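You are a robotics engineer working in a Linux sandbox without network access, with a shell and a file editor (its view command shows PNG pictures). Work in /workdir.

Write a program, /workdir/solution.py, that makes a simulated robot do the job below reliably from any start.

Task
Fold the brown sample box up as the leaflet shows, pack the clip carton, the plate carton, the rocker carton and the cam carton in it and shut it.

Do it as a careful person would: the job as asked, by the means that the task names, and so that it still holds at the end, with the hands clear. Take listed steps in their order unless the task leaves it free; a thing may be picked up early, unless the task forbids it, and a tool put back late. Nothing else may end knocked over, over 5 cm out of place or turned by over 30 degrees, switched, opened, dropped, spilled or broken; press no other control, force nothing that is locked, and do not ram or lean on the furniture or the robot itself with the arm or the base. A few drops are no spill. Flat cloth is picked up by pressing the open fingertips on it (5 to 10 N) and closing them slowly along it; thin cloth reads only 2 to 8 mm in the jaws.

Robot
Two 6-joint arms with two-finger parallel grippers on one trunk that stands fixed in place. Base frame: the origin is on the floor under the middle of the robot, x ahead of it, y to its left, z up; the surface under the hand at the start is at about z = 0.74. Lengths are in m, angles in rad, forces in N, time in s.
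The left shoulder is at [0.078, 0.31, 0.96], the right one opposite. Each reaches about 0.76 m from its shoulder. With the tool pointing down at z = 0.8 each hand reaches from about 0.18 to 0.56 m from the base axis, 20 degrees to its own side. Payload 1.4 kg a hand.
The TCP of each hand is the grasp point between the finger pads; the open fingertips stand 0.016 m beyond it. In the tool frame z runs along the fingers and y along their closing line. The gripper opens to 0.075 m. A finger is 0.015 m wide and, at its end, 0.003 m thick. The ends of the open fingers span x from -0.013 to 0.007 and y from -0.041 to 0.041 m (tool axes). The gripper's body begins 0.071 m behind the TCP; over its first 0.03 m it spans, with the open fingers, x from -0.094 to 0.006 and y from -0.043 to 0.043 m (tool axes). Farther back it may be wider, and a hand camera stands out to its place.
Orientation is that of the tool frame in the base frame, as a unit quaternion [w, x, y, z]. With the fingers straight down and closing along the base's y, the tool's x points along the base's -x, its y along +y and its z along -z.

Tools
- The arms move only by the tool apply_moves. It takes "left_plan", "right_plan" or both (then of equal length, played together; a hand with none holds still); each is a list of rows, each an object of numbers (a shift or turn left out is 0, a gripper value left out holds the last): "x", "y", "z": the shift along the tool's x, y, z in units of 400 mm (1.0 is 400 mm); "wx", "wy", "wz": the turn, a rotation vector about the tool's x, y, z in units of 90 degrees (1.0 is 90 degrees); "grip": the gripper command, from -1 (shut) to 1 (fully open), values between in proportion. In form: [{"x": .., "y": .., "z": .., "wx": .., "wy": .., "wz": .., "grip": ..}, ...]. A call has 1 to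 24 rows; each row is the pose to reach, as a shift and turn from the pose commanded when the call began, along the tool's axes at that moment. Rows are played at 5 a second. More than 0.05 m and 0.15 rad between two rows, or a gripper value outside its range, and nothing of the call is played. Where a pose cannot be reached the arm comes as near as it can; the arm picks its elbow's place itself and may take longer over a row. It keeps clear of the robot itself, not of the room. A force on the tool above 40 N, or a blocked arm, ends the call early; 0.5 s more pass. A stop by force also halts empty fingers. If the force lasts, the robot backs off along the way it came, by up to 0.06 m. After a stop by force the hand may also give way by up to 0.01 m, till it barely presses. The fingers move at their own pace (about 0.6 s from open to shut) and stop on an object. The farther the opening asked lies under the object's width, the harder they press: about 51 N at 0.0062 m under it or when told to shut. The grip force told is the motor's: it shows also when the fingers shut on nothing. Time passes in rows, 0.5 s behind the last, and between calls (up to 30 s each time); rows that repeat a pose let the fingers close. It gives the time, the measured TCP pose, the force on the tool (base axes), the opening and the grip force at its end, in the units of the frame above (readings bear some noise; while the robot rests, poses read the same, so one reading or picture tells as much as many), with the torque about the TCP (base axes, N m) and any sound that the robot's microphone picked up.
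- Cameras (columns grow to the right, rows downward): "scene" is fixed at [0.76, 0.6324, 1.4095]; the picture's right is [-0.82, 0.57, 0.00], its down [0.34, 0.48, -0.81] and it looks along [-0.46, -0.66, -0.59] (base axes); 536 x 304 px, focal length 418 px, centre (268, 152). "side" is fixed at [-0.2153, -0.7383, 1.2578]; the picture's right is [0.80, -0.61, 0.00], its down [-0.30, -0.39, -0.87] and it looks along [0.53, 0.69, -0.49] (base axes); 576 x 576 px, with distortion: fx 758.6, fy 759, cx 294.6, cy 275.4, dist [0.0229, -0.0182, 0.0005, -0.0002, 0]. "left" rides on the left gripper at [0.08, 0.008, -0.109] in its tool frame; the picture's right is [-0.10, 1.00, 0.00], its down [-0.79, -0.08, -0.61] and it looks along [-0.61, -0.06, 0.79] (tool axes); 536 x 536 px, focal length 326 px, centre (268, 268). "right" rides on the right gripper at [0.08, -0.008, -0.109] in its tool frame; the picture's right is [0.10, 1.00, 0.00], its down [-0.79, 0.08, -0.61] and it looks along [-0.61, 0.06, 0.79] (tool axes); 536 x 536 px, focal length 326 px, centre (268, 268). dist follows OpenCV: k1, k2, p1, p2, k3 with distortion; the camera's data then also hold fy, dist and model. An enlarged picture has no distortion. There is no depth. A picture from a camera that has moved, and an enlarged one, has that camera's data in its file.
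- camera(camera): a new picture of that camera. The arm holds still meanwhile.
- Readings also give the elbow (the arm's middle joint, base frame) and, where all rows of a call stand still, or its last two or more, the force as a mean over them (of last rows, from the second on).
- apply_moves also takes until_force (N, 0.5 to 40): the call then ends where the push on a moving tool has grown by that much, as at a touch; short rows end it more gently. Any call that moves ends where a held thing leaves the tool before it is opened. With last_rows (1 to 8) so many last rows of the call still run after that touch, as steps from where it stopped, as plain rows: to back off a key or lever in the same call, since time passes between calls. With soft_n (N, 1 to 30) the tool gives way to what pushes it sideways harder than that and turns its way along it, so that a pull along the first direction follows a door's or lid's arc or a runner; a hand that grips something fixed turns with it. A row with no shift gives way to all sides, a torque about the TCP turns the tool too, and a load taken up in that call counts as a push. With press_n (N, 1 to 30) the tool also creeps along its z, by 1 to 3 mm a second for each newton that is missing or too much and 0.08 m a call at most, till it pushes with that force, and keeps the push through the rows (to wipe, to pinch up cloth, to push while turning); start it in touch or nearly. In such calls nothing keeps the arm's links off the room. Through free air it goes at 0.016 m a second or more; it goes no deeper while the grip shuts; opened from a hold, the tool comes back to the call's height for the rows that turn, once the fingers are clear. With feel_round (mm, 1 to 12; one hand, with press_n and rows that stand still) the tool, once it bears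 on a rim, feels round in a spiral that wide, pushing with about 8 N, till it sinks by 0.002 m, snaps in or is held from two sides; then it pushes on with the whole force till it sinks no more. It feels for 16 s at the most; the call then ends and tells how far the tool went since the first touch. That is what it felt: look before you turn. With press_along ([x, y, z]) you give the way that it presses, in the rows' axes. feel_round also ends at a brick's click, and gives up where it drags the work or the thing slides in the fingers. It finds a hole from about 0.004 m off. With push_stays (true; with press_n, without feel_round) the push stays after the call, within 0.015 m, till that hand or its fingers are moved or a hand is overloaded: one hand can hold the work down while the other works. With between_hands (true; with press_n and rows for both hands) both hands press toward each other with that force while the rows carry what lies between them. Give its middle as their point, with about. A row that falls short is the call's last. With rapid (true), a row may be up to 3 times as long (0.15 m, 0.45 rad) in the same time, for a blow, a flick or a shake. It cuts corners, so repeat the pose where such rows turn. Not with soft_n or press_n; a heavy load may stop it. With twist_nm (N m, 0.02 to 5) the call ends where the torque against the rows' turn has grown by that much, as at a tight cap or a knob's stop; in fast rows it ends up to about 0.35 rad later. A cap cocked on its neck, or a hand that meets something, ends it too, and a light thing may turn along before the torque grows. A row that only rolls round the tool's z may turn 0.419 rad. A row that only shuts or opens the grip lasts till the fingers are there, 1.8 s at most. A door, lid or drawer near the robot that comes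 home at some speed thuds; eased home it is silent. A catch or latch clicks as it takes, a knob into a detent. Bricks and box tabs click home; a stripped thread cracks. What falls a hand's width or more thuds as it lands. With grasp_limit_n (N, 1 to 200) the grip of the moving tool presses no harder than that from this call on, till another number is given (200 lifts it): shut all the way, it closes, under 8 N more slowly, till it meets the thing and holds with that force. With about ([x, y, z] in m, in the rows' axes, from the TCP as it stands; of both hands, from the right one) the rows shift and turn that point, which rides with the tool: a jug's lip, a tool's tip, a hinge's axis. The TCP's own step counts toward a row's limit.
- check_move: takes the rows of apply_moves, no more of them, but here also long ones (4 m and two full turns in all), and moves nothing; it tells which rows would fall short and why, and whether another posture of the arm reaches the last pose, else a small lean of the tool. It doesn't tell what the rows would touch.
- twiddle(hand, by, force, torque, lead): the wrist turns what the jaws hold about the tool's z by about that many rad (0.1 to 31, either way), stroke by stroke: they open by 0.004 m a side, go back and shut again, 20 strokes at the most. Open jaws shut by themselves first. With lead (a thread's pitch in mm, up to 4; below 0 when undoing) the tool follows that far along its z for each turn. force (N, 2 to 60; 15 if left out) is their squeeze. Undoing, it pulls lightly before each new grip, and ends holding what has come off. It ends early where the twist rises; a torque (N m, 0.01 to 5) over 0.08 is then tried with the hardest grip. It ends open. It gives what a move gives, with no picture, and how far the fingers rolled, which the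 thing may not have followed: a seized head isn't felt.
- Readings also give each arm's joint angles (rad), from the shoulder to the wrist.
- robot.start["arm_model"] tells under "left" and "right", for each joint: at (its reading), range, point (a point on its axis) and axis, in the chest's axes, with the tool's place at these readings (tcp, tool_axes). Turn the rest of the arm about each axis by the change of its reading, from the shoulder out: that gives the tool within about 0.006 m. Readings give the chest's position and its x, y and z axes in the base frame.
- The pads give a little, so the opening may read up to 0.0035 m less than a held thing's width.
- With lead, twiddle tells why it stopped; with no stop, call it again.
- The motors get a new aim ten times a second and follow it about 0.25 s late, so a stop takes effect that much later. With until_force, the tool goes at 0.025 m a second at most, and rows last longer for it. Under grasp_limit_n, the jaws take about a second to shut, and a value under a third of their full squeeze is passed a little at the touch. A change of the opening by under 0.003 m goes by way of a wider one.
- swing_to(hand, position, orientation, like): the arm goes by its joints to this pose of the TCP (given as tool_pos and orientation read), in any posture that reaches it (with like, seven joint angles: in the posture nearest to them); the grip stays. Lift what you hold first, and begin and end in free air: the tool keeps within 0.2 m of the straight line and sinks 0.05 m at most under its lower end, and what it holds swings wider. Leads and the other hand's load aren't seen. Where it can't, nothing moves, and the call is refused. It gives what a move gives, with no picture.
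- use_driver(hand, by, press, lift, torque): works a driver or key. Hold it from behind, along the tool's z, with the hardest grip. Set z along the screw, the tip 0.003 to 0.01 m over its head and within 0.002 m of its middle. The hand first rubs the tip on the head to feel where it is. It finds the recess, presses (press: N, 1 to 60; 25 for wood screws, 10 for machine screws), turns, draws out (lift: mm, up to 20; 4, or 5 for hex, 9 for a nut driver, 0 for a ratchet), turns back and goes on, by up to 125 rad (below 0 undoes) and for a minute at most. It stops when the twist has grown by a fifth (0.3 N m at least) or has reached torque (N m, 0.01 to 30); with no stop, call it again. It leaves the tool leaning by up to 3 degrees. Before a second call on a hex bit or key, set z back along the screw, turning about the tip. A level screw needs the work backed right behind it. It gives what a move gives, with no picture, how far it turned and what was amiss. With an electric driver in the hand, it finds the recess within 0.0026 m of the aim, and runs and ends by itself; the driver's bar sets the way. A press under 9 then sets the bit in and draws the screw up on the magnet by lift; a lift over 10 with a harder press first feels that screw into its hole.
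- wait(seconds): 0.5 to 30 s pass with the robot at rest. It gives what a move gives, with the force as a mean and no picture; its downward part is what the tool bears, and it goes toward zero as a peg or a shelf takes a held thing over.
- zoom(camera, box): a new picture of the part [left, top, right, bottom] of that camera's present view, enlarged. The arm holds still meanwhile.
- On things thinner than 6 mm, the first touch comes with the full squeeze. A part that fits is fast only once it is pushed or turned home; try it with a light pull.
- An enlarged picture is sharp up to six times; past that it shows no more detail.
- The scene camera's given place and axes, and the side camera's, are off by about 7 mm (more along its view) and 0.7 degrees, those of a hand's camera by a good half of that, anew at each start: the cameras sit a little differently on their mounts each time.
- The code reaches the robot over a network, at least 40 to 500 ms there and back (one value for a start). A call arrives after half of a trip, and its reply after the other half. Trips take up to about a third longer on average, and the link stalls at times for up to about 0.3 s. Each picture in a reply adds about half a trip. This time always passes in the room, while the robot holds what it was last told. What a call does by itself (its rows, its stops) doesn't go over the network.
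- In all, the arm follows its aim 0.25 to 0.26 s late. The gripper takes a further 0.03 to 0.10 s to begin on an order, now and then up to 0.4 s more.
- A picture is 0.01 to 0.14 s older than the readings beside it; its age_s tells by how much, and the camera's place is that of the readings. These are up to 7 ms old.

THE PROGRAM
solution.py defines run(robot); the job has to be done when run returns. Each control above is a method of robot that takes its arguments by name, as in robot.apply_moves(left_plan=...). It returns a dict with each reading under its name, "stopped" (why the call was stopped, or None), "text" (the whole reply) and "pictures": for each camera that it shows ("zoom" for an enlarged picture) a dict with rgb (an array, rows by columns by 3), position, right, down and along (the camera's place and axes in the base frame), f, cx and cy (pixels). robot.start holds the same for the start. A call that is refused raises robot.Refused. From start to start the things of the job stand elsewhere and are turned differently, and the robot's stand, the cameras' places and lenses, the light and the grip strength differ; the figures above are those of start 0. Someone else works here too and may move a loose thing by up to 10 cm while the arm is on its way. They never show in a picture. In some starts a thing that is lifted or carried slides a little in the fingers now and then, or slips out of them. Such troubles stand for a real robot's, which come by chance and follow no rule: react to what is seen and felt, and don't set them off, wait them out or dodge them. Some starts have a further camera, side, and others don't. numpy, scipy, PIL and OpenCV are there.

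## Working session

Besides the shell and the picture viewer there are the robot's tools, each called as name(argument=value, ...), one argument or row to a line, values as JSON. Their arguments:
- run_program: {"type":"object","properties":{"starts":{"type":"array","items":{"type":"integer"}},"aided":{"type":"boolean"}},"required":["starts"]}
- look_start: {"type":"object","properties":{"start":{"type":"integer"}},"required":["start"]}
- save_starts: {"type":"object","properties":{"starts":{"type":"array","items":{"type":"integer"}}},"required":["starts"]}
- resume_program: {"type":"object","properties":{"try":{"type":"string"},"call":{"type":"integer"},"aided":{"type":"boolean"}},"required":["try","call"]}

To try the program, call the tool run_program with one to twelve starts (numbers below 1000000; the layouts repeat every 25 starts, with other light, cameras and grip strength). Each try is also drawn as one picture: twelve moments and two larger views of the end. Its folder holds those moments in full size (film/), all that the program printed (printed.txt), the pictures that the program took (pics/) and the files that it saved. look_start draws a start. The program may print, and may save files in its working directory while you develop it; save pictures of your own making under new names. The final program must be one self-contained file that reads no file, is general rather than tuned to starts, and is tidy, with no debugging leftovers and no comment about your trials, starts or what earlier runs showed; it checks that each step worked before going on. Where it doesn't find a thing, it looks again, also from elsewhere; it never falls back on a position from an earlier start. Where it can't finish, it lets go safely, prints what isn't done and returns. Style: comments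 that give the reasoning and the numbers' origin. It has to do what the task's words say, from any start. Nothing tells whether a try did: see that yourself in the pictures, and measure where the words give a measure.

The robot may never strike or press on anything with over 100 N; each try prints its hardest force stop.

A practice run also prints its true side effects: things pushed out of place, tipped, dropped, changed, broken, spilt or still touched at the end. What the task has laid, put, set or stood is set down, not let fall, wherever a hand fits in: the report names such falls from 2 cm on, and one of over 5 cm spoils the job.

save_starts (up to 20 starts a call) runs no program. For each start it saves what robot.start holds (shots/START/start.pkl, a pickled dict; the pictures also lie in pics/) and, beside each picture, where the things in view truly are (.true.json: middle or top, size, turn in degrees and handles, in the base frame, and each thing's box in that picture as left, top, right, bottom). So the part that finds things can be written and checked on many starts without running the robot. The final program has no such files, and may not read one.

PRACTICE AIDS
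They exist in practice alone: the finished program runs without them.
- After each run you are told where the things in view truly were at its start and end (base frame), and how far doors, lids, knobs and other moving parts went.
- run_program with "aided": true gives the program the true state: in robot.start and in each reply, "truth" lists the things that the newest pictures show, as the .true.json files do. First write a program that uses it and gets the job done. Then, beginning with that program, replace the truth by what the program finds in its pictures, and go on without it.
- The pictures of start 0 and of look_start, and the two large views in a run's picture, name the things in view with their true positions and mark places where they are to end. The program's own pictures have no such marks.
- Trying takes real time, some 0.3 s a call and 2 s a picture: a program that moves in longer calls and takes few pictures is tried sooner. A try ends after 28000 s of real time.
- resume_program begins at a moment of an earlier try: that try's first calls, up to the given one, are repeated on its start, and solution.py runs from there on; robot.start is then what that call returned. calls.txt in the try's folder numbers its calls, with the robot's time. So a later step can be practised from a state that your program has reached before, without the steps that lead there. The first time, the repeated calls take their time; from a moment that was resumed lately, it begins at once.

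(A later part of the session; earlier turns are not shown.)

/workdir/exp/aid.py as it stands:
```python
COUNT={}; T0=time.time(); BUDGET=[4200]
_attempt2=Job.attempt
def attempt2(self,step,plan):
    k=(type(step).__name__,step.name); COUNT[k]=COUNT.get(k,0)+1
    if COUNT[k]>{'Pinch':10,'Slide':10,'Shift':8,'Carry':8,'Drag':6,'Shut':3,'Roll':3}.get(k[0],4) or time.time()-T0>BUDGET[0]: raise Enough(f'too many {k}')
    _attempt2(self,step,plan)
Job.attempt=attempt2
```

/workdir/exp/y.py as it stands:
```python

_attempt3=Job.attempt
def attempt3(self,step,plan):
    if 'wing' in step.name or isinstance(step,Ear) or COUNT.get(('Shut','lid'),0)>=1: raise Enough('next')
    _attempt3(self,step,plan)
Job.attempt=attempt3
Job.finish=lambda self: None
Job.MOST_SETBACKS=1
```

```bash
cd /workdir && wc -l src/*.py exp/dev.py exp/aid.py exp/x.py exp/y.py && cat src/70_job.py
```

```text
   111 src/00_head.py
   112 src/10_kin.py
   128 src/20_box.py
   200 src/30_rig.py
   190 src/40_plan.py
   575 src/50_steps.py
   357 src/60_sight.py
   152 src/62_track.py
   243 src/65_scene.py
   449 src/70_job.py
   102 exp/dev.py
     7 exp/aid.py
    20 exp/x.py
     8 exp/y.py
  2654 total
# ---------------------------------------------------------------- doing a step

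class Mover:
    """Takes the arms through free air."""

    def __init__(self, robot):
        self.rig, self.scene = Rig(robot), Scene()
        self.arms = self.rig.arms
        self.planner = Planner(self.arms, self.scene)

    def swing(self, side, goal):
        route = self.planner.route(side, goal)
        if route is None:
            raise Setback(f"no clear way for the {side} arm")
        for q in route:
            self.rig.swing(side, q)

    def make_room(self, side, needed):
        """Take an arm aside if it is near these balls of the other one."""
        if between(self.arms[side].balls[None], needed)[0] < 0.04:
            rests = self.planner.rests(side)
            room = np.minimum(between(balls(side, rests, FULL_GAP), needed) - 0.03,
                              self.planner.free_room(side, rests, FULL_GAP))
            self.swing(side, rests[np.minimum(room, 0.03).argmax()])

    def sweep_of(self, side, frames, keys):
        """The balls of an arm on its way to these keys and at them."""
        q = joints_for(side, np.array([self.arms[side].pose] + [frame @ k.T for frame in frames for k in keys]))
        return balls(side, np.vstack([np.linspace(q[0], q[1], 5)[1:], q[2:]]), FULL_GAP)

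    def approach(self, side, frame, first):
        if first.grip < self.arms[side].grip:
            self.rig.set_grip(side, first.grip)
        self.swing(side, self.arms[side].aim(frame, first))
        self.rig.set_grip(side, first.grip)

    def let_go(self, working=None):
        """After a stop: take the force off, open the jaws and lift the low hands and the working one clear."""
        def gently(arm, T, gap):
            with contextlib.suppress(Setback):
                self.rig.play({arm.side: [(T, gap)]}, 12)

        heights = {arm: max(TABLE + 0.125, arm.pose[2, 3] + 0.06) for arm in sorted(self.arms.values(), key=lambda arm: -arm.gap)
                   if arm.pose[2, 3] < TABLE + (0.21 if arm.side == working else 0.1)}
        for arm in heights:
            gently(arm, arm.reading, arm.grip)
        # One arm may bar the other's way up, so each gets several turns.
        for arm, gap in [(arm, FULL_GAP if arm.gap > 6 else 12) for arm in heights] * 3:
            if arm.pose[2, 3] < heights[arm] - 0.025:
                gently(arm, arm.command, gap)
                gently(arm, pose(p=Z * (heights[arm] - arm.pose[2, 3])) @ arm.command, gap)


class Hands:
    """Both hands at work on one step."""

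    FRICTION = 0.45  # of card on this table

    def __init__(self, mover, eyes, step, plan):
        self.mover, self.rig, self.eyes, self.step, self.plan = mover, mover.rig, eyes, step, plan
        self.frame, self.side, self.helper, self.pressing = mover.scene.box, plan.side, OTHER[plan.side], {}
        self.earlier_clicks, self.begun = self.rig.clicks, False

    @property
    def clicked(self):
        return self.rig.clicks > self.earlier_clicks

    @property
    def carton(self):
        return inv(self.frame) @ self.mover.scene.cartons[self.step.name]

    def perform(self):
        """Do the step. False if a close look has shown that it must be planned anew."""
        side, way = (self.helper, self.plan.helps[0]) if self.plan.helps else (self.side, self.plan.way)
        self.mover.make_room(OTHER[side], self.mover.sweep_of(side, self.frame @ self.step.moves, [k for _, k in outline_of(way)]))
        self.arrive(side, way)
        if self.step.name not in CARTON_COLOURS:
            self.eyes.box_from(side)
        elif not self.eyes.confirm(side, self.step.name):
            return False
        if self.plan.helps:
            self.put_down(side, way)
            self.arrive(self.side, self.plan.way)
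        self.begun = True
        self.step.run(self)
        if self.pressing:
            self.mover.make_room(self.side, self.sweep(self.helper, self.pressing[self.helper], "above"))
            self.let_up()
        return True

    def sweep(self, side, way, *phases):
        return self.mover.sweep_of(side, [self.frame], [k for phase, k in outline_of(way) if phase in phases or not phases])

    def arrive(self, side, way):
        self.mover.approach(side, self.frame, way.phases["above"][0])

    def go(self, phase, pace=25, **options):
        self.rig.go(self.frame, {self.side: self.plan.way.phases[phase]}, pace, **options)

    def revise(self):
        """Make the keys anew, after the step has changed its numbers."""
        self.plan = self.plan._replace(way=self.step.way(*self.plan.way.style)._replace(style=self.plan.way.style))

    def swing(self, phase):
        self.mover.swing(self.side, self.rig.arms[self.side].aim(self.frame, self.plan.way.phases[phase][-1]))

    def expect_gap(self, least):
        if self.rig.arms[self.side].gap < least:
            raise Setback(f"the {self.step.name} is not in the jaws")

    def miss(self, phase, helping=False):
        """By how much (mm) the working hand, or the helping one, misses the last key of a phase."""
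        side, way = (self.helper, self.pressing[self.helper]) if helping else (self.side, self.plan.way)
        k = way.phases[phase][-1]
        return (apply(inv(self.frame) @ self.rig.arms[side].pose, k.at) - apply(k.T, k.at)) / MM

    def expect_at(self, phase, within, helping=False):
        if np.linalg.norm(self.miss(phase, helping)) > within:
            raise Setback(f"the fingers did not get to their place ({phase})")

    def make_up_for(self, phase):
        """From here on, lead the hand sideways by as much as it trails now."""
        self.frame = self.frame @ pose(p=-np.clip(self.miss(phase), -6, 6) * (MM, MM, 0))

    def put_down(self, side, way):
        self.pressing[side], (above,), (down,) = way, *way.phases.values()
        if down.grip < above.grip:
            self.rig.go(self.frame, {side: [above._replace(T=down.T)]}, 15)
            self.rig.go(self.frame, {side: [raised(down, 0)] * 3}, 6, grasp_limit_n=30)
        else:
            self.rig.go(self.frame, {side: [raised(down, 10)]})
        self.rig.go(self.frame, {side: [raised(down, 0), down._replace(force=down.force / 4), down]}, 6)

    def press(self, which):
        """The helping hand takes up one of its parts."""
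        self.let_up()
        self.arrive(self.helper, self.plan.helps[which])
        self.put_down(self.helper, self.plan.helps[which])

    def let_up(self):
        keys = {side: [raised(down, 0), *[above._replace(T=down.T)] * 4, above]
                for side, way in self.pressing.items() for (above,), (down,) in [way.phases.values()]}
        self.pressing = {}
        if keys:
            self.rig.go(self.frame, keys, 15)

    def dismiss(self, *phases):
        """The helping hand lets go and gets out of the way of these phases."""
        self.let_up()
        self.mover.make_room(self.helper, self.sweep(self.side, self.plan.way, *phases))

    def drag(self):
        self.put_down(self.side, self.plan.way)
        self.take_along({side: way.phases["down"][0] for side, way in self.pressing.items()})
        self.let_up()

    def take_along(self, downs):
        """Keep to these keys while their frame makes the step's move.

        The soft arms trail by centimetres, so they are led by the friction to expect and then by what is still missing.
        """
        def reached(side):
            return apply(inv(self.frame) @ self.rig.arms[side].pose, downs[side].at)

        def along(side, part):
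            k = downs[side]
            pull = -self.FRICTION * k.force[2] * unit(goals[side] - starts[side])
            return k._replace(T=pose(p=leads[side]) @ blend(np.eye(4), move, part) @ k.T, force=k.force + pull)

        move, starts = self.step.moves[-1], {side: reached(side) for side in downs}
        goals, leads = {side: apply(move, start) for side, start in starts.items()}, dict.fromkeys(downs, np.zeros(3))
        for parts in (np.linspace(0, 1, 5), [1], [1], [1]):
            self.rig.go(self.frame, {side: [along(side, part) for part in parts] for side in downs}, 8)
            missing = {side: (goals[side] - reached(side)) * (1, 1, 0) for side in downs}
            if not 0.003 < max(map(np.linalg.norm, missing.values())) < 0.05:
                break
            leads = {side: leads[side] + missing[side] for side in downs}
        self.frame = self.frame @ pose(p=-np.mean(list(missing.values()), 0)) @ move
        self.rig.go(self.frame, {side: [k] for side, k in downs.items()}, 10)


# ---------------------------------------------------------------- where to put things

def effort(box, place):
    """How far it is from one place of the box to another, with a turn counted as the way of the blank's ends."""
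    return np.dot(apart(box, place), (1, 0.2))


class Layout:
    """Finds places on the table for the box and the cartons."""

    BOX_PLACES = np.array([on_table(*place) for place in itertools.product(
        np.arange(0.26, 0.61, 0.02), np.arange(-0.3, 0.25, 0.03), range(-70, 31, 10))])[::2]
    CARTON_SPOTS = np.array([(x, y, TABLE) for x in np.arange(0.24, 0.68, 0.015) for y in np.arange(-0.5, 0.5, 0.015)])

    def __init__(self, planner):
        self.planner, self.scene = planner, planner.scene

    def is_free(self, boxes):
        """Whether the box would lie on the table and clear of all that is to stay as it is."""
        def placed(points):
            return points @ np.swapaxes(boxes[:, :3, :3], 1, 2) + boxes[:, None, :3, 3]

        ground, rim = self.scene.ground, placed(rim_points(np.eye(4), self.scene.folds)[::4])
        clear = np.minimum(ground.distance(rim), block_distance(rim, *BEAM)).min(1) > 0.008
        return clear & (ground.on_table(placed(np.outer((0.06, 0, -0.13), Y))) > (0.03, 0.05, 0.02)).all(1)

    def place_for(self, steps):
        """A place for the box at which the first of these steps can be done, and as many as may be after it."""
        def merit(place, room_of):
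            total, ease = 0, 1
            for step in steps:
                ease = min(ease, np.interp(room_of(step, place), (0, ROOM_NEEDED, 2 * ROOM_NEEDED, ROOM_WANTED), (0, 0.08, 0.8, 1)))
                total += ease
                if ease < 0.1:
                    break
            return total / (1 + effort(self.scene.box, place))

        def alone(step, place):
            rated = [self.planner.rate(step.choice, side, step, place, [step.folds], step.keeps_off) for side in SIDES]
            return max([-1, *rated[0].room, *rated[1].room])

        # Planning the helping hand is slow, so it is left for the places that the working hand likes.
        steps = steps[:1] + list({step.name: step for step in steps[1:]}.values())
        places = self.BOX_PLACES[self.is_free(self.BOX_PLACES)]
        hopes, merits = np.array([merit(place, alone) for place in places]), np.zeros(len(places))
        for i in np.argsort(-hopes):
            if hopes[i] <= 1.1 * merits.max() or np.count_nonzero(merits > 0.7) > 20:
                break
            merits[i] = merit(places[i], lambda step, place: self.planner.plan(step, place).room)
        if not merits.any():
            raise Setback(f"the {steps[0].name} is out of reach wherever the box lies")
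        return places[merits.argmax()]

    def planned(self, steps):
        """Those of some steps that can be done, with their plans; the tight ones last."""
        tight = []
        for step in steps:
            plan = self.planner.plan(step, self.scene.box)
            if plan.room > ROOM_NEEDED:
                yield step, plan
            elif plan.room > 0:
                tight.append((step, plan))
        yield from tight

    def slides_toward(self, goal):
        """Slides with their plans that take the box to a goal, or only a part of the way."""
        folds, move = self.scene.folds, inv(self.scene.box) @ goal
        kinds = [Shift] * bool(max(folds["left side"], folds["right side"]) > Shift.STANDING) + [Slide] * (not is_locked(folds))
        return self.planned(kind(folds, blend(np.eye(4), move, part)) for kind in kinds for part in (1, 0.7, 0.5, 0.35, 0.2))

    def zone(self, step, plan, box):
        """Centres and radii of balls that fill the space which a step takes up just above the table."""
        parts = [(plan.side, plan.way)] + [(OTHER[plan.side], way) for way in plan.helps]
        keys = [(side, stacked([k for _, k in outline_of(way)])) for side, way in parts]
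        centres = np.vstack([balls(side, joints_for(side, box @ move @ k.T), k.gap) for side, k in keys for move in step.moves])
        centres, radii = centres.reshape(-1, 3), np.tile(RADII, len(centres))
        if step.name == "box":
            rim = np.vstack([rim_points(box @ blend(*step.moves, part), step.folds)[::3] for part in np.linspace(0.25, 1, 4)])
            centres, radii = np.vstack([centres, rim]), np.r_[radii, np.full(len(rim), 0.008)]
        low = centres[:, 2] - radii < TABLE + 0.03
        return centres[low], radii[low]

    def moves_of(self, name, merit_of):
        """Steps with their plans that take a carton to free spots on the table, the best spots first."""
        scene, spots = self.scene, self.CARTON_SPOTS
        source, others = scene.cartons[name], [(9, 9, 9)] + [T[:3, 3] for other, T in scene.cartons.items() if other != name]
        here, to_box = inv(scene.box) @ source, distance_to(footprint(scene.panels))

        def grip_room(carton):
            return self.planner.plan(Carry(scene.folds, name, carton, carton), scene.box).room

        def room(points):
            return np.minimum.reduce([scene.ground.on_table(points), scene.ground.clearance(points),
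                                      sample(to_box, cells_of(points)), cdist(points, others).min(1) - 0.035])

        def reach(points):
            return np.min([np.linalg.norm((points - base)[..., :2], axis=-1) for base in ARM_BASE.values()], 0)

        spots = spots[room(spots) > 0.045]
        awkward = np.maximum(abs(reach(spots) - 0.35) - 0.1, 0) + 0.1 * np.linalg.norm(spots - source[:3, 3], axis=1)
        merits = merit_of(spots) + np.minimum(room(spots), 0.07) - awkward
        spots = [spots[i] for i in np.argsort(-merits) if np.isfinite(merits[i])]
        spots = spots[:30:3] + spots[30::1 + len(spots) // 30]
        targets = (inv(scene.box) @ on_table(*spot[:2], yaw) for spot in spots for yaw in (0, -45, 45))
        carries = (Carry(scene.folds, name, here, target) for target in targets if grip_room(target) > 2 * ROOM_NEEDED)
        drags = (Drag(scene.folds, name, here, apply(inv(scene.box), spot), scene.box)
                 for spot in sorted(spots, key=lambda spot: np.linalg.norm(spot - source[:3, 3]) + 3 * max(reach(spot), 0.48))
                 if reach(spot) < reach(source[:3, 3]) - 0.03 and room(np.linspace(source[:3, 3], spot, 12)[3:]).min() > 0.025)
        return self.planned(itertools.chain(carries if grip_room(here) > 0 else (), drags))

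    def cleared(self, step, plan):
        """A step with its plan, or first a move for a carton that is in its way; None if there is no room for that."""
        def merit_of(spots):
            room = (cdist(spots[:, :2], centres[:, :2]) - radii).min(1)
            return np.where(room > 0.04, np.minimum(room, 0.12), -np.inf)

        centres, radii = self.zone(step, plan, self.scene.box)
        blocking = [name for name, carton in self.scene.cartons.items()
                    if name not in self.scene.packed and carton_distance(centres, radii, carton).min(initial=1) < 0.003]
        return next((move for name in blocking for move in self.moves_of(name, merit_of)), None) if blocking else (step, plan)

    def tidying(self, name):
        """A move that takes a carton in the box to its slot, if it lies well off that and there is one."""
        carton, slot = self.scene.packed[name], self.scene.slots[name]
        if abs(wrap(place_of(carton)[2], 180)) > 15 or (abs(carton - slot)[:2, 3] > SLOT_PLAY).any():
            return next(self.planned([Carry(self.scene.folds, name, carton, slot)]), None)

    def packing(self):
        """The next move toward having all the cartons in the box."""
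        scene, packed = self.scene, self.scene.packed
        slots = [slot for name, slot in scene.slots.items() if name not in packed]

        def stowing(name, source, box=scene.box):
            steps = [Carry(scene.folds, name, inv(box) @ source, slot) for slot in slots]
            return min(((step, self.planner.plan(step, box)) for step in steps), key=lambda move: move[1].cost)

        def nearness(spots):
            return -np.linalg.norm(spots - scene.box[:3, 3], axis=-1) / 2

        loose = sorted(scene.cartons.keys() - packed.keys(), key=lambda name: -nearness(scene.cartons[name][:3, 3]))
        if not loose:
            raise Setback("not found: " + ", ".join(scene.missing))
        for least in (ROOM_NEEDED, 0):
            for name in loose:
                step, plan = stowing(name, scene.cartons[name])
                if plan.room > least:
                    return step, plan
            for name in loose:
                for step, plan in itertools.islice(self.moves_of(name, nearness), 25):
                    if isinstance(step, Drag) or stowing(name, scene.box @ step.target)[1].room > 2 * ROOM_NEEDED:
                        return step, plan
        places = sorted(self.BOX_PLACES[self.is_free(self.BOX_PLACES)], key=lambda place: effort(scene.box, place))[10::8]
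        for least, place in itertools.product((2 * ROOM_NEEDED, ROOM_NEEDED / 2), places):
            if stowing(loose[0], scene.cartons[loose[0]], place)[1].room > least:
                for move in filter(None, itertools.starmap(self.cleared, self.slides_toward(place))):
                    return move
        raise Setback("out of reach: " + ", ".join(loose))


# ---------------------------------------------------------------- the job

class Job:
    MOST_STEPS, MOST_SETBACKS = 130, 6  # about 55 steps are usual

    def __init__(self, robot):
        self.mover = Mover(robot)
        self.scene, self.planner = self.mover.scene, self.mover.planner
        self.eyes, self.layout = Eyes(self.mover), Layout(self.planner)
        self.place, self.slack, self.tried, self.tidied, self.has_bearings = None, dict(FLAT), [], [], False

    def plan(self, step):
        """A step that has to be repeated is done in another way than before, if a good one is left."""
        for name, index in self.tried:
            step.choice.dislike[index if name == step.name else []] += 0.006
        return self.planner.plan(step, self.scene.box)

    def options(self, steps):
        """Ways to get on with the first of these steps: on the spot, or after sliding the box."""
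        here = self.plan(steps[0])
        if here.room > ROOM_NEEDED:
            yield steps[0], here
        if self.place is None or self.planner.plan(steps[0], self.place).room < ROOM_NEEDED:
            self.place = self.layout.place_for(steps)
        if effort(self.scene.box, self.place) > 0.01 or here.room < 0:
            yield from self.layout.slides_toward(self.place)
        if here.room > 0:
            yield steps[0], here

    def choose(self, steps):
        if isinstance(steps[0], Shut):
            for name in self.scene.packed:
                if self.tidied.count(name) < 3 and (move := self.layout.tidying(name)):
                    self.tidied.append(name)
                    return move
            for name in self.scene.missing:
                self.eyes.search_for(name)
            if len(self.scene.packed) < len(CARTON_COLOURS):
                return self.layout.packing()
        for step, plan in self.options(steps):
            if move := self.layout.cleared(step, plan):
                return move
        raise Setback(f"there is no room to work on the {steps[0].name}")

    def attempt(self, step, plan):
        """Do a step, and see what has come of it."""
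        scene, hands, done = self.scene, Hands(self.mover, self.eyes, step, plan), False
        try:
            if not hands.perform():
                return
            done = True
        except Setback as setback:
            print(f"Setback at the {step.name}: {setback}")
            self.mover.let_go(plan.side if hands.begun else None)
        guesses = []
        if step.name in scene.cartons:
            places = [scene.cartons[step.name], scene.box @ step.target]
            scene.cartons[step.name] = places[done]
            self.eyes.look_at_carton(step.name, places[not done], blend(*places, 0.5))
        elif hands.begun:
            guesses.append(numbers_of(scene.box, scene.folds))
            scene.folds.update(step.result)
            scene.move_box(scene.box @ step.moves[-1])
            if step.sprung:
                # Until a look tells better, the arms keep clear of where the card would have sprung to.
                guesses.append(numbers_of(scene.box, scene.folds))
                scene.folds.update(step.sprung)
        if step.name in PANELS and not self.eyes.alarmed:
            self.slack[step.name] = min(self.slack[step.name] + 1.5 * step.final, 9)
            if not (done and isinstance(step, Pinch)):
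                self.tried += [(step.name, i) for i, way in enumerate(step.choice.ways) if way is plan.way]
        if step.name not in CARTON_COLOURS or step.name in scene.packed or not done:
            self.eyes.look_at_box(guesses, list(step.result) if hands.begun else [])
        if step.name not in CARTON_COLOURS or len(scene.packed) == len(SLOTS) or not done:
            self.eyes.look_inside()

    def work(self):
        if self.has_bearings:
            self.eyes.look_at_box([], loose(self.scene.folds))
        else:
            self.eyes.get_bearings()
            self.has_bearings = True
        for _ in range(self.MOST_STEPS):
            if steps := agenda(self.scene.folds, self.slack):
                self.attempt(*self.choose(steps))

    def finish(self):
        """Take the hands away, and tell what is left undone."""
        self.mover.let_go()
        for side in SIDES:
            with contextlib.suppress(Setback):
                self.mover.swing(side, self.planner.rests(side)[4])
        left = [f"the {name} is not packed" for name in CARTON_COLOURS if name not in self.scene.packed]
        left += dict.fromkeys(f"the {step.name} is not folded home" for step in agenda(self.scene.folds, self.slack))
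        print("Not done: " + "; ".join(left) if left else "The box is folded, packed and shut.")


def run(robot):
    job = Job(robot)
    try:
        for _ in range(Job.MOST_SETBACKS):
            try:
                job.work()
                break
            except Setback as setback:
                print(f"Setback: {setback}")
                job.mover.let_go()
    finally:
        job.finish()
```

```bash
cd /workdir && cat src/40_plan.py
```

```text
# ---------------------------------------------------------------- planning

BEAM = np.array([[-0.2, -0.45, 0.79], [0.16, 0.45, 0.865]])  # the crossbeam that the arms stand on
ROOM_NEEDED, ROOM_WANTED = 0.006, 0.03
ROOM_PER_RAD = 0.2  # to weigh a joint's room to its limit against a distance

BULK = np.r_[0, 9, 10, 14, 23, 24, FINGERS.stop:len(RADII) - 1]  # the balls that matter between the arms

# One way to do a step: its keys by phase, how much less it is liked (in m of room), and what it was made from.
Way = namedtuple("Way", "phases dislike style", defaults=[()])
# What the other hand does meanwhile: its choice of ways to press, during which phases, the shapes that the box
# goes through then, and the balls that must not meet the box.
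Help = namedtuple("Help", "choice phases shapes keeps_off", defaults=[ALL_BALLS])
Plan = namedtuple("Plan", "cost room side way helps")
NO_PLAN = Plan(np.inf, -1.0, None, None, [])
Rated = namedtuple("Rated", "ways cost room balls")


def outline_of(way):
    """A few keys that stand for the whole motion, each with the name of its phase."""
    return [(phase, keys[i]) for phase, keys in way.phases.items()
            for i in sorted({*range(0, len(keys), min(4, max(len(keys) // 2, 1))), len(keys) - 1})]


class Choice:
    """Ways to do the same thing, with the keys that outline them in one array."""

    def __init__(self, ways):
        self.ways, self.dislike = ways, np.array([way.dislike for way in ways])
        self.keys = stacked([stacked([k for _, k in outline_of(way)]) for way in ways])


def between(a, b):
    """The least distance between two arms, for each row of poses of the first against all poses of the second."""
    a, b, radii = a[..., BULK, :], b[..., BULK, :].reshape(-1, 3), RADII[BULK]
    d = (cdist(a.reshape(-1, 3), b) - np.tile(radii, len(b) // len(radii))).min(1)
    return (d.reshape(a.shape[:-1]) - radii).reshape(len(a), -1).min(1)


def tightness(room):
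    return np.maximum(ROOM_WANTED - room, 0) ** 2 / ROOM_WANTED + (room < ROOM_NEEDED) * 0.2


def pressing(R, point, place, press, dislike, coming_from=None):
    """The way to press down with the fingertips. The jaws stay ajar, or they would count as gripping."""
    down = key(R, point, place, 4, force=-press * Z)
    coming_from = Z / 2 - R[:, 2] if coming_from is None else coming_from
    above = down._replace(T=pose(p=coming_from * (65 - place[2] * 2 / 3) * MM) @ down.T, force=np.zeros(3))
    return Way({"above": [above], "down": [down]}, dislike)


@functools.lru_cache
def pins(spots, press=22, leans=(18, 32, 44)):
    """Ways to pin the blank at one of these spots, the first ones best. 22 N withstand 10 N sideways."""
    ways = []
    for camera_side in range(0, 360, 45):
        for lean, toward in [(0, 0), *itertools.product(leans, range(0, 360, 30))]:
            R = facing(camera_side, lean, toward)
            ways += [pressing(R, lowest_corner(R, 4), spot, press, lean * 1e-4 + i * 0.003) for i, spot in enumerate(spots)]
    return Choice(ways)


class Planner:
    """Chooses among ways by the room that they leave to the joints' limits and to all that is in the way."""

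    def __init__(self, arms, scene):
        self.arms, self.scene = arms, scene

    def static_room(self, side, centres):
        hand, r = centres[..., :-5, :], RADII[:-5]
        own = np.linalg.norm(hand[..., None, :] - centres[..., None, -2:, :], axis=-1).min(-1) - RADII[-1]
        stand = block_distance(hand, ARM_BASE[side] - 0.1 * Z, ARM_BASE[side] + 0.02 * Z) - 0.065
        room = np.minimum.reduce([own, stand, block_distance(hand, *BEAM), self.scene.ground.distance(hand)]) - r
        return np.minimum(room.min(-1), (hand[..., 2] - r - TABLE - 0.01)[..., BEHIND_FINGERS].min(-1))

    def rate(self, choice, side, step, box, shapes, part):
        """Those ways that one hand can take. Only this part of its balls has to keep off the box."""
        arm, frames = self.arms[side], box @ step.moves
        T = frames[:, None] @ choice.keys.T[:, None]  # by way, frame and key
        q = joints_for(side, T)
        limits = joint_room(q - arm.errors[0])
        fit = np.flatnonzero(limits.min((1, 2)) > 0)
        if not len(fit):
            return Rated([], [], [], [])
        T, keys = T[fit], Key(*(field[fit] for field in choice.keys))
        aims, gaps = np.stack([arm.aim(frame, keys) for frame in frames], 1), keys.gap[:, None]
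        centres = balls(side, q[fit], gaps)
        boxes = frames if step.name == "box" else [box] * len(frames)
        local = np.stack([apply(inv(B), centres[:, i, :, part]) for i, B in enumerate(boxes)], 1)
        tips = centres[..., (0, len(FINGER_BALLS)), :]
        rooms = [ROOM_PER_RAD * np.minimum(limits[fit], joint_room(aims)),
                 self.static_room(side, centres),
                 # The robot holds back from itself by the commanded pose, so that one needs room too.
                 block_distance(balls(side, aims, gaps), *BEAM) - RADII - 0.005,
                 # An arm that is aimed too far from where it stands counts as blocked.
                 0.05 + 0.004 * np.linalg.norm(keys.force, axis=-1).max(1)[:, None, None]
                 - np.linalg.norm((chain(side, aims)[2] - T)[..., :3, 3], axis=-1),
                 3 * (np.min([box_distance(local, folds) for folds in shapes], 0) - RADII[part]),  # the box's place is known best
                 np.where(tips[..., 2] < TABLE + 0.012, self.scene.ground.on_table(tips) - 0.005, 1)]
        rooms = np.array([room.reshape(len(fit), -1).min(1) for room in rooms])
        cost = tightness(rooms).sum(0) + choice.dislike[fit]
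        for name, carton in self.scene.cartons.items():
            if name != step.name:
                cost += np.clip(0.006 - carton_distance(centres, RADII, carton).min((1, 2, 3)), 0, 0.015)
        order = [i for i in np.argsort(cost) if rooms[:, i].min() > 0]
        return Rated([choice.ways[i] for i in fit[order]], cost[order], rooms.min(0)[order], centres[order])

    def card_clears(self, step, box):
        """Whether the panels that a step raises get past the beam, which the flat blank may lie under."""
        points = [np.vstack(folded(box, folds)) for h in step.helps for folds in h.shapes[1:]]
        return all(block_distance(own, *BEAM).min() > 0.012 for own in points)

    def plan(self, step, box):
        """The best way to do a step if the box lies so, with the other hand's part in it."""
        best = NO_PLAN
        for side in SIDES if self.card_clears(step, box) else ():
            own = self.rate(step.choice, side, step, box, [step.folds], step.keeps_off)
            helpers = [self.rate(h.choice, OTHER[side], step, box, h.shapes, h.keeps_off) for h in step.helps if own.ways]
            if not all(rated.ways for rated in helpers):
                continue
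            for way, cost, room, centres in zip(*own):
                if cost + sum(rated.cost[0] for rated in helpers) > best.cost - 0.001:
                    break
                chosen = []
                for h, rated in zip(step.helps, helpers):
                    meanwhile = [h.phases is None or phase in h.phases for phase, _ in outline_of(way)]
                    helper = rated.balls if h.phases else rated.balls[:, :, -1:]  # it may come or go in the middle of the step
                    gaps = np.min([between(helper[:, i], c[meanwhile]) for i, c in enumerate(centres)], 0) - 0.005
                    i = np.argmin(rated.cost + tightness(gaps))
                    cost, room = cost + rated.cost[i] + tightness(gaps[i]), min(room, rated.room[i], gaps[i])
                    chosen.append(rated.ways[i])
                if room > 0 and cost < best.cost:
                    best = Plan(cost, room, side, way, chosen)
        return best

    def free_room(self, side, q, gap, alone=False):
        """The room of an arm that is to touch nothing; alone, if the other arm will make way."""
        centres = balls(side, q, gap)
        box = box_distance(apply(inv(self.scene.box), centres), self.scene.folds) - RADII
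        above = (centres[..., 2] - RADII).min(-1) - TABLE - 0.03
        room = np.minimum.reduce([self.static_room(side, centres), box.min(-1), above])
        return room if alone else np.minimum(room, between(centres, self.arms[OTHER[side]].balls))

    def rests(self, side):
        """Postures high above the table, from the middle to the arm's own side."""
        s = 1 if side == "left" else -1
        poses = [pose(facing(180 + s * turn, lean), ARM_BASE[side] + reach * heading(s * turn) + height * Z)
                 for turn in (-35, -10, 15, 38, 60) for reach, height, lean in ((0.27, 0.0, 8), (0.36, 0.08, 25))]
        return joints_for(side, np.array(poses))

    def route(self, side, goal):
        """Postures to swing through to a goal: straight if that is clear, else by way of higher ones."""
        arm = self.arms[side]
        start = arm.q

        def shifted(q, shift):
            return joints_for(side, pose(p=shift) @ chain(side, q)[2])

        def room(*stops):
            if any(joint_room(q) < 0.02 for q in stops[1:-1]):
                return -1.0
            legs = [np.linspace(a, b, 3 + int(np.abs(b - a).max() / 0.15)) for a, b in zip(stops, stops[1:])]
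            return self.free_room(side, np.vstack([stops[0]] + legs), arm.gap).min()

        def way_out(q):
            """Short straight moves from a tight place toward more room."""
            stops = [q]
            while len(stops) < 4 and room(stops[-1]) < 0.03:
                tries = [shifted(stops[-1], 0.04 * unit(v)) for v in itertools.product((-1, 0, 1), (-1, 0, 1), (0.3, 1.5))]
                tries = [q for q in tries if joint_room(q) > 0.02 and room(stops[-1], q) > room(stops[-1]) - 0.001]
                if not tries:
                    break
                stops.append(max(tries, key=room))
            return stops

        enough = min(0.015, room(start) - 0.003, room(goal) - 0.003)
        for ends in (lambda q: [q], way_out):
            out, back = ends(start), ends(goal)[::-1]
            a, b = out[-1], back[0]
            middles = [[]]
            for height in (0.05, 0.1, 0.16):
                middles += [[shifted((a + b) / 2, height * Z)], [shifted(a, height * Z), shifted(b, height * Z)]]
            for rest in sorted(self.rests(side), key=lambda q: abs(2 * q[0] - a[0] - b[0])):
                middles += [[rest], [np.r_[rest[:5], a[5]], np.r_[rest[:5], b[5]]]]
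            for middle in middles:
                if room(a, *middle, b) >= max(enough, min(0.015, room(a) - 0.003, room(b) - 0.003)):
                    return out[1:] + middle + back
        return None
```

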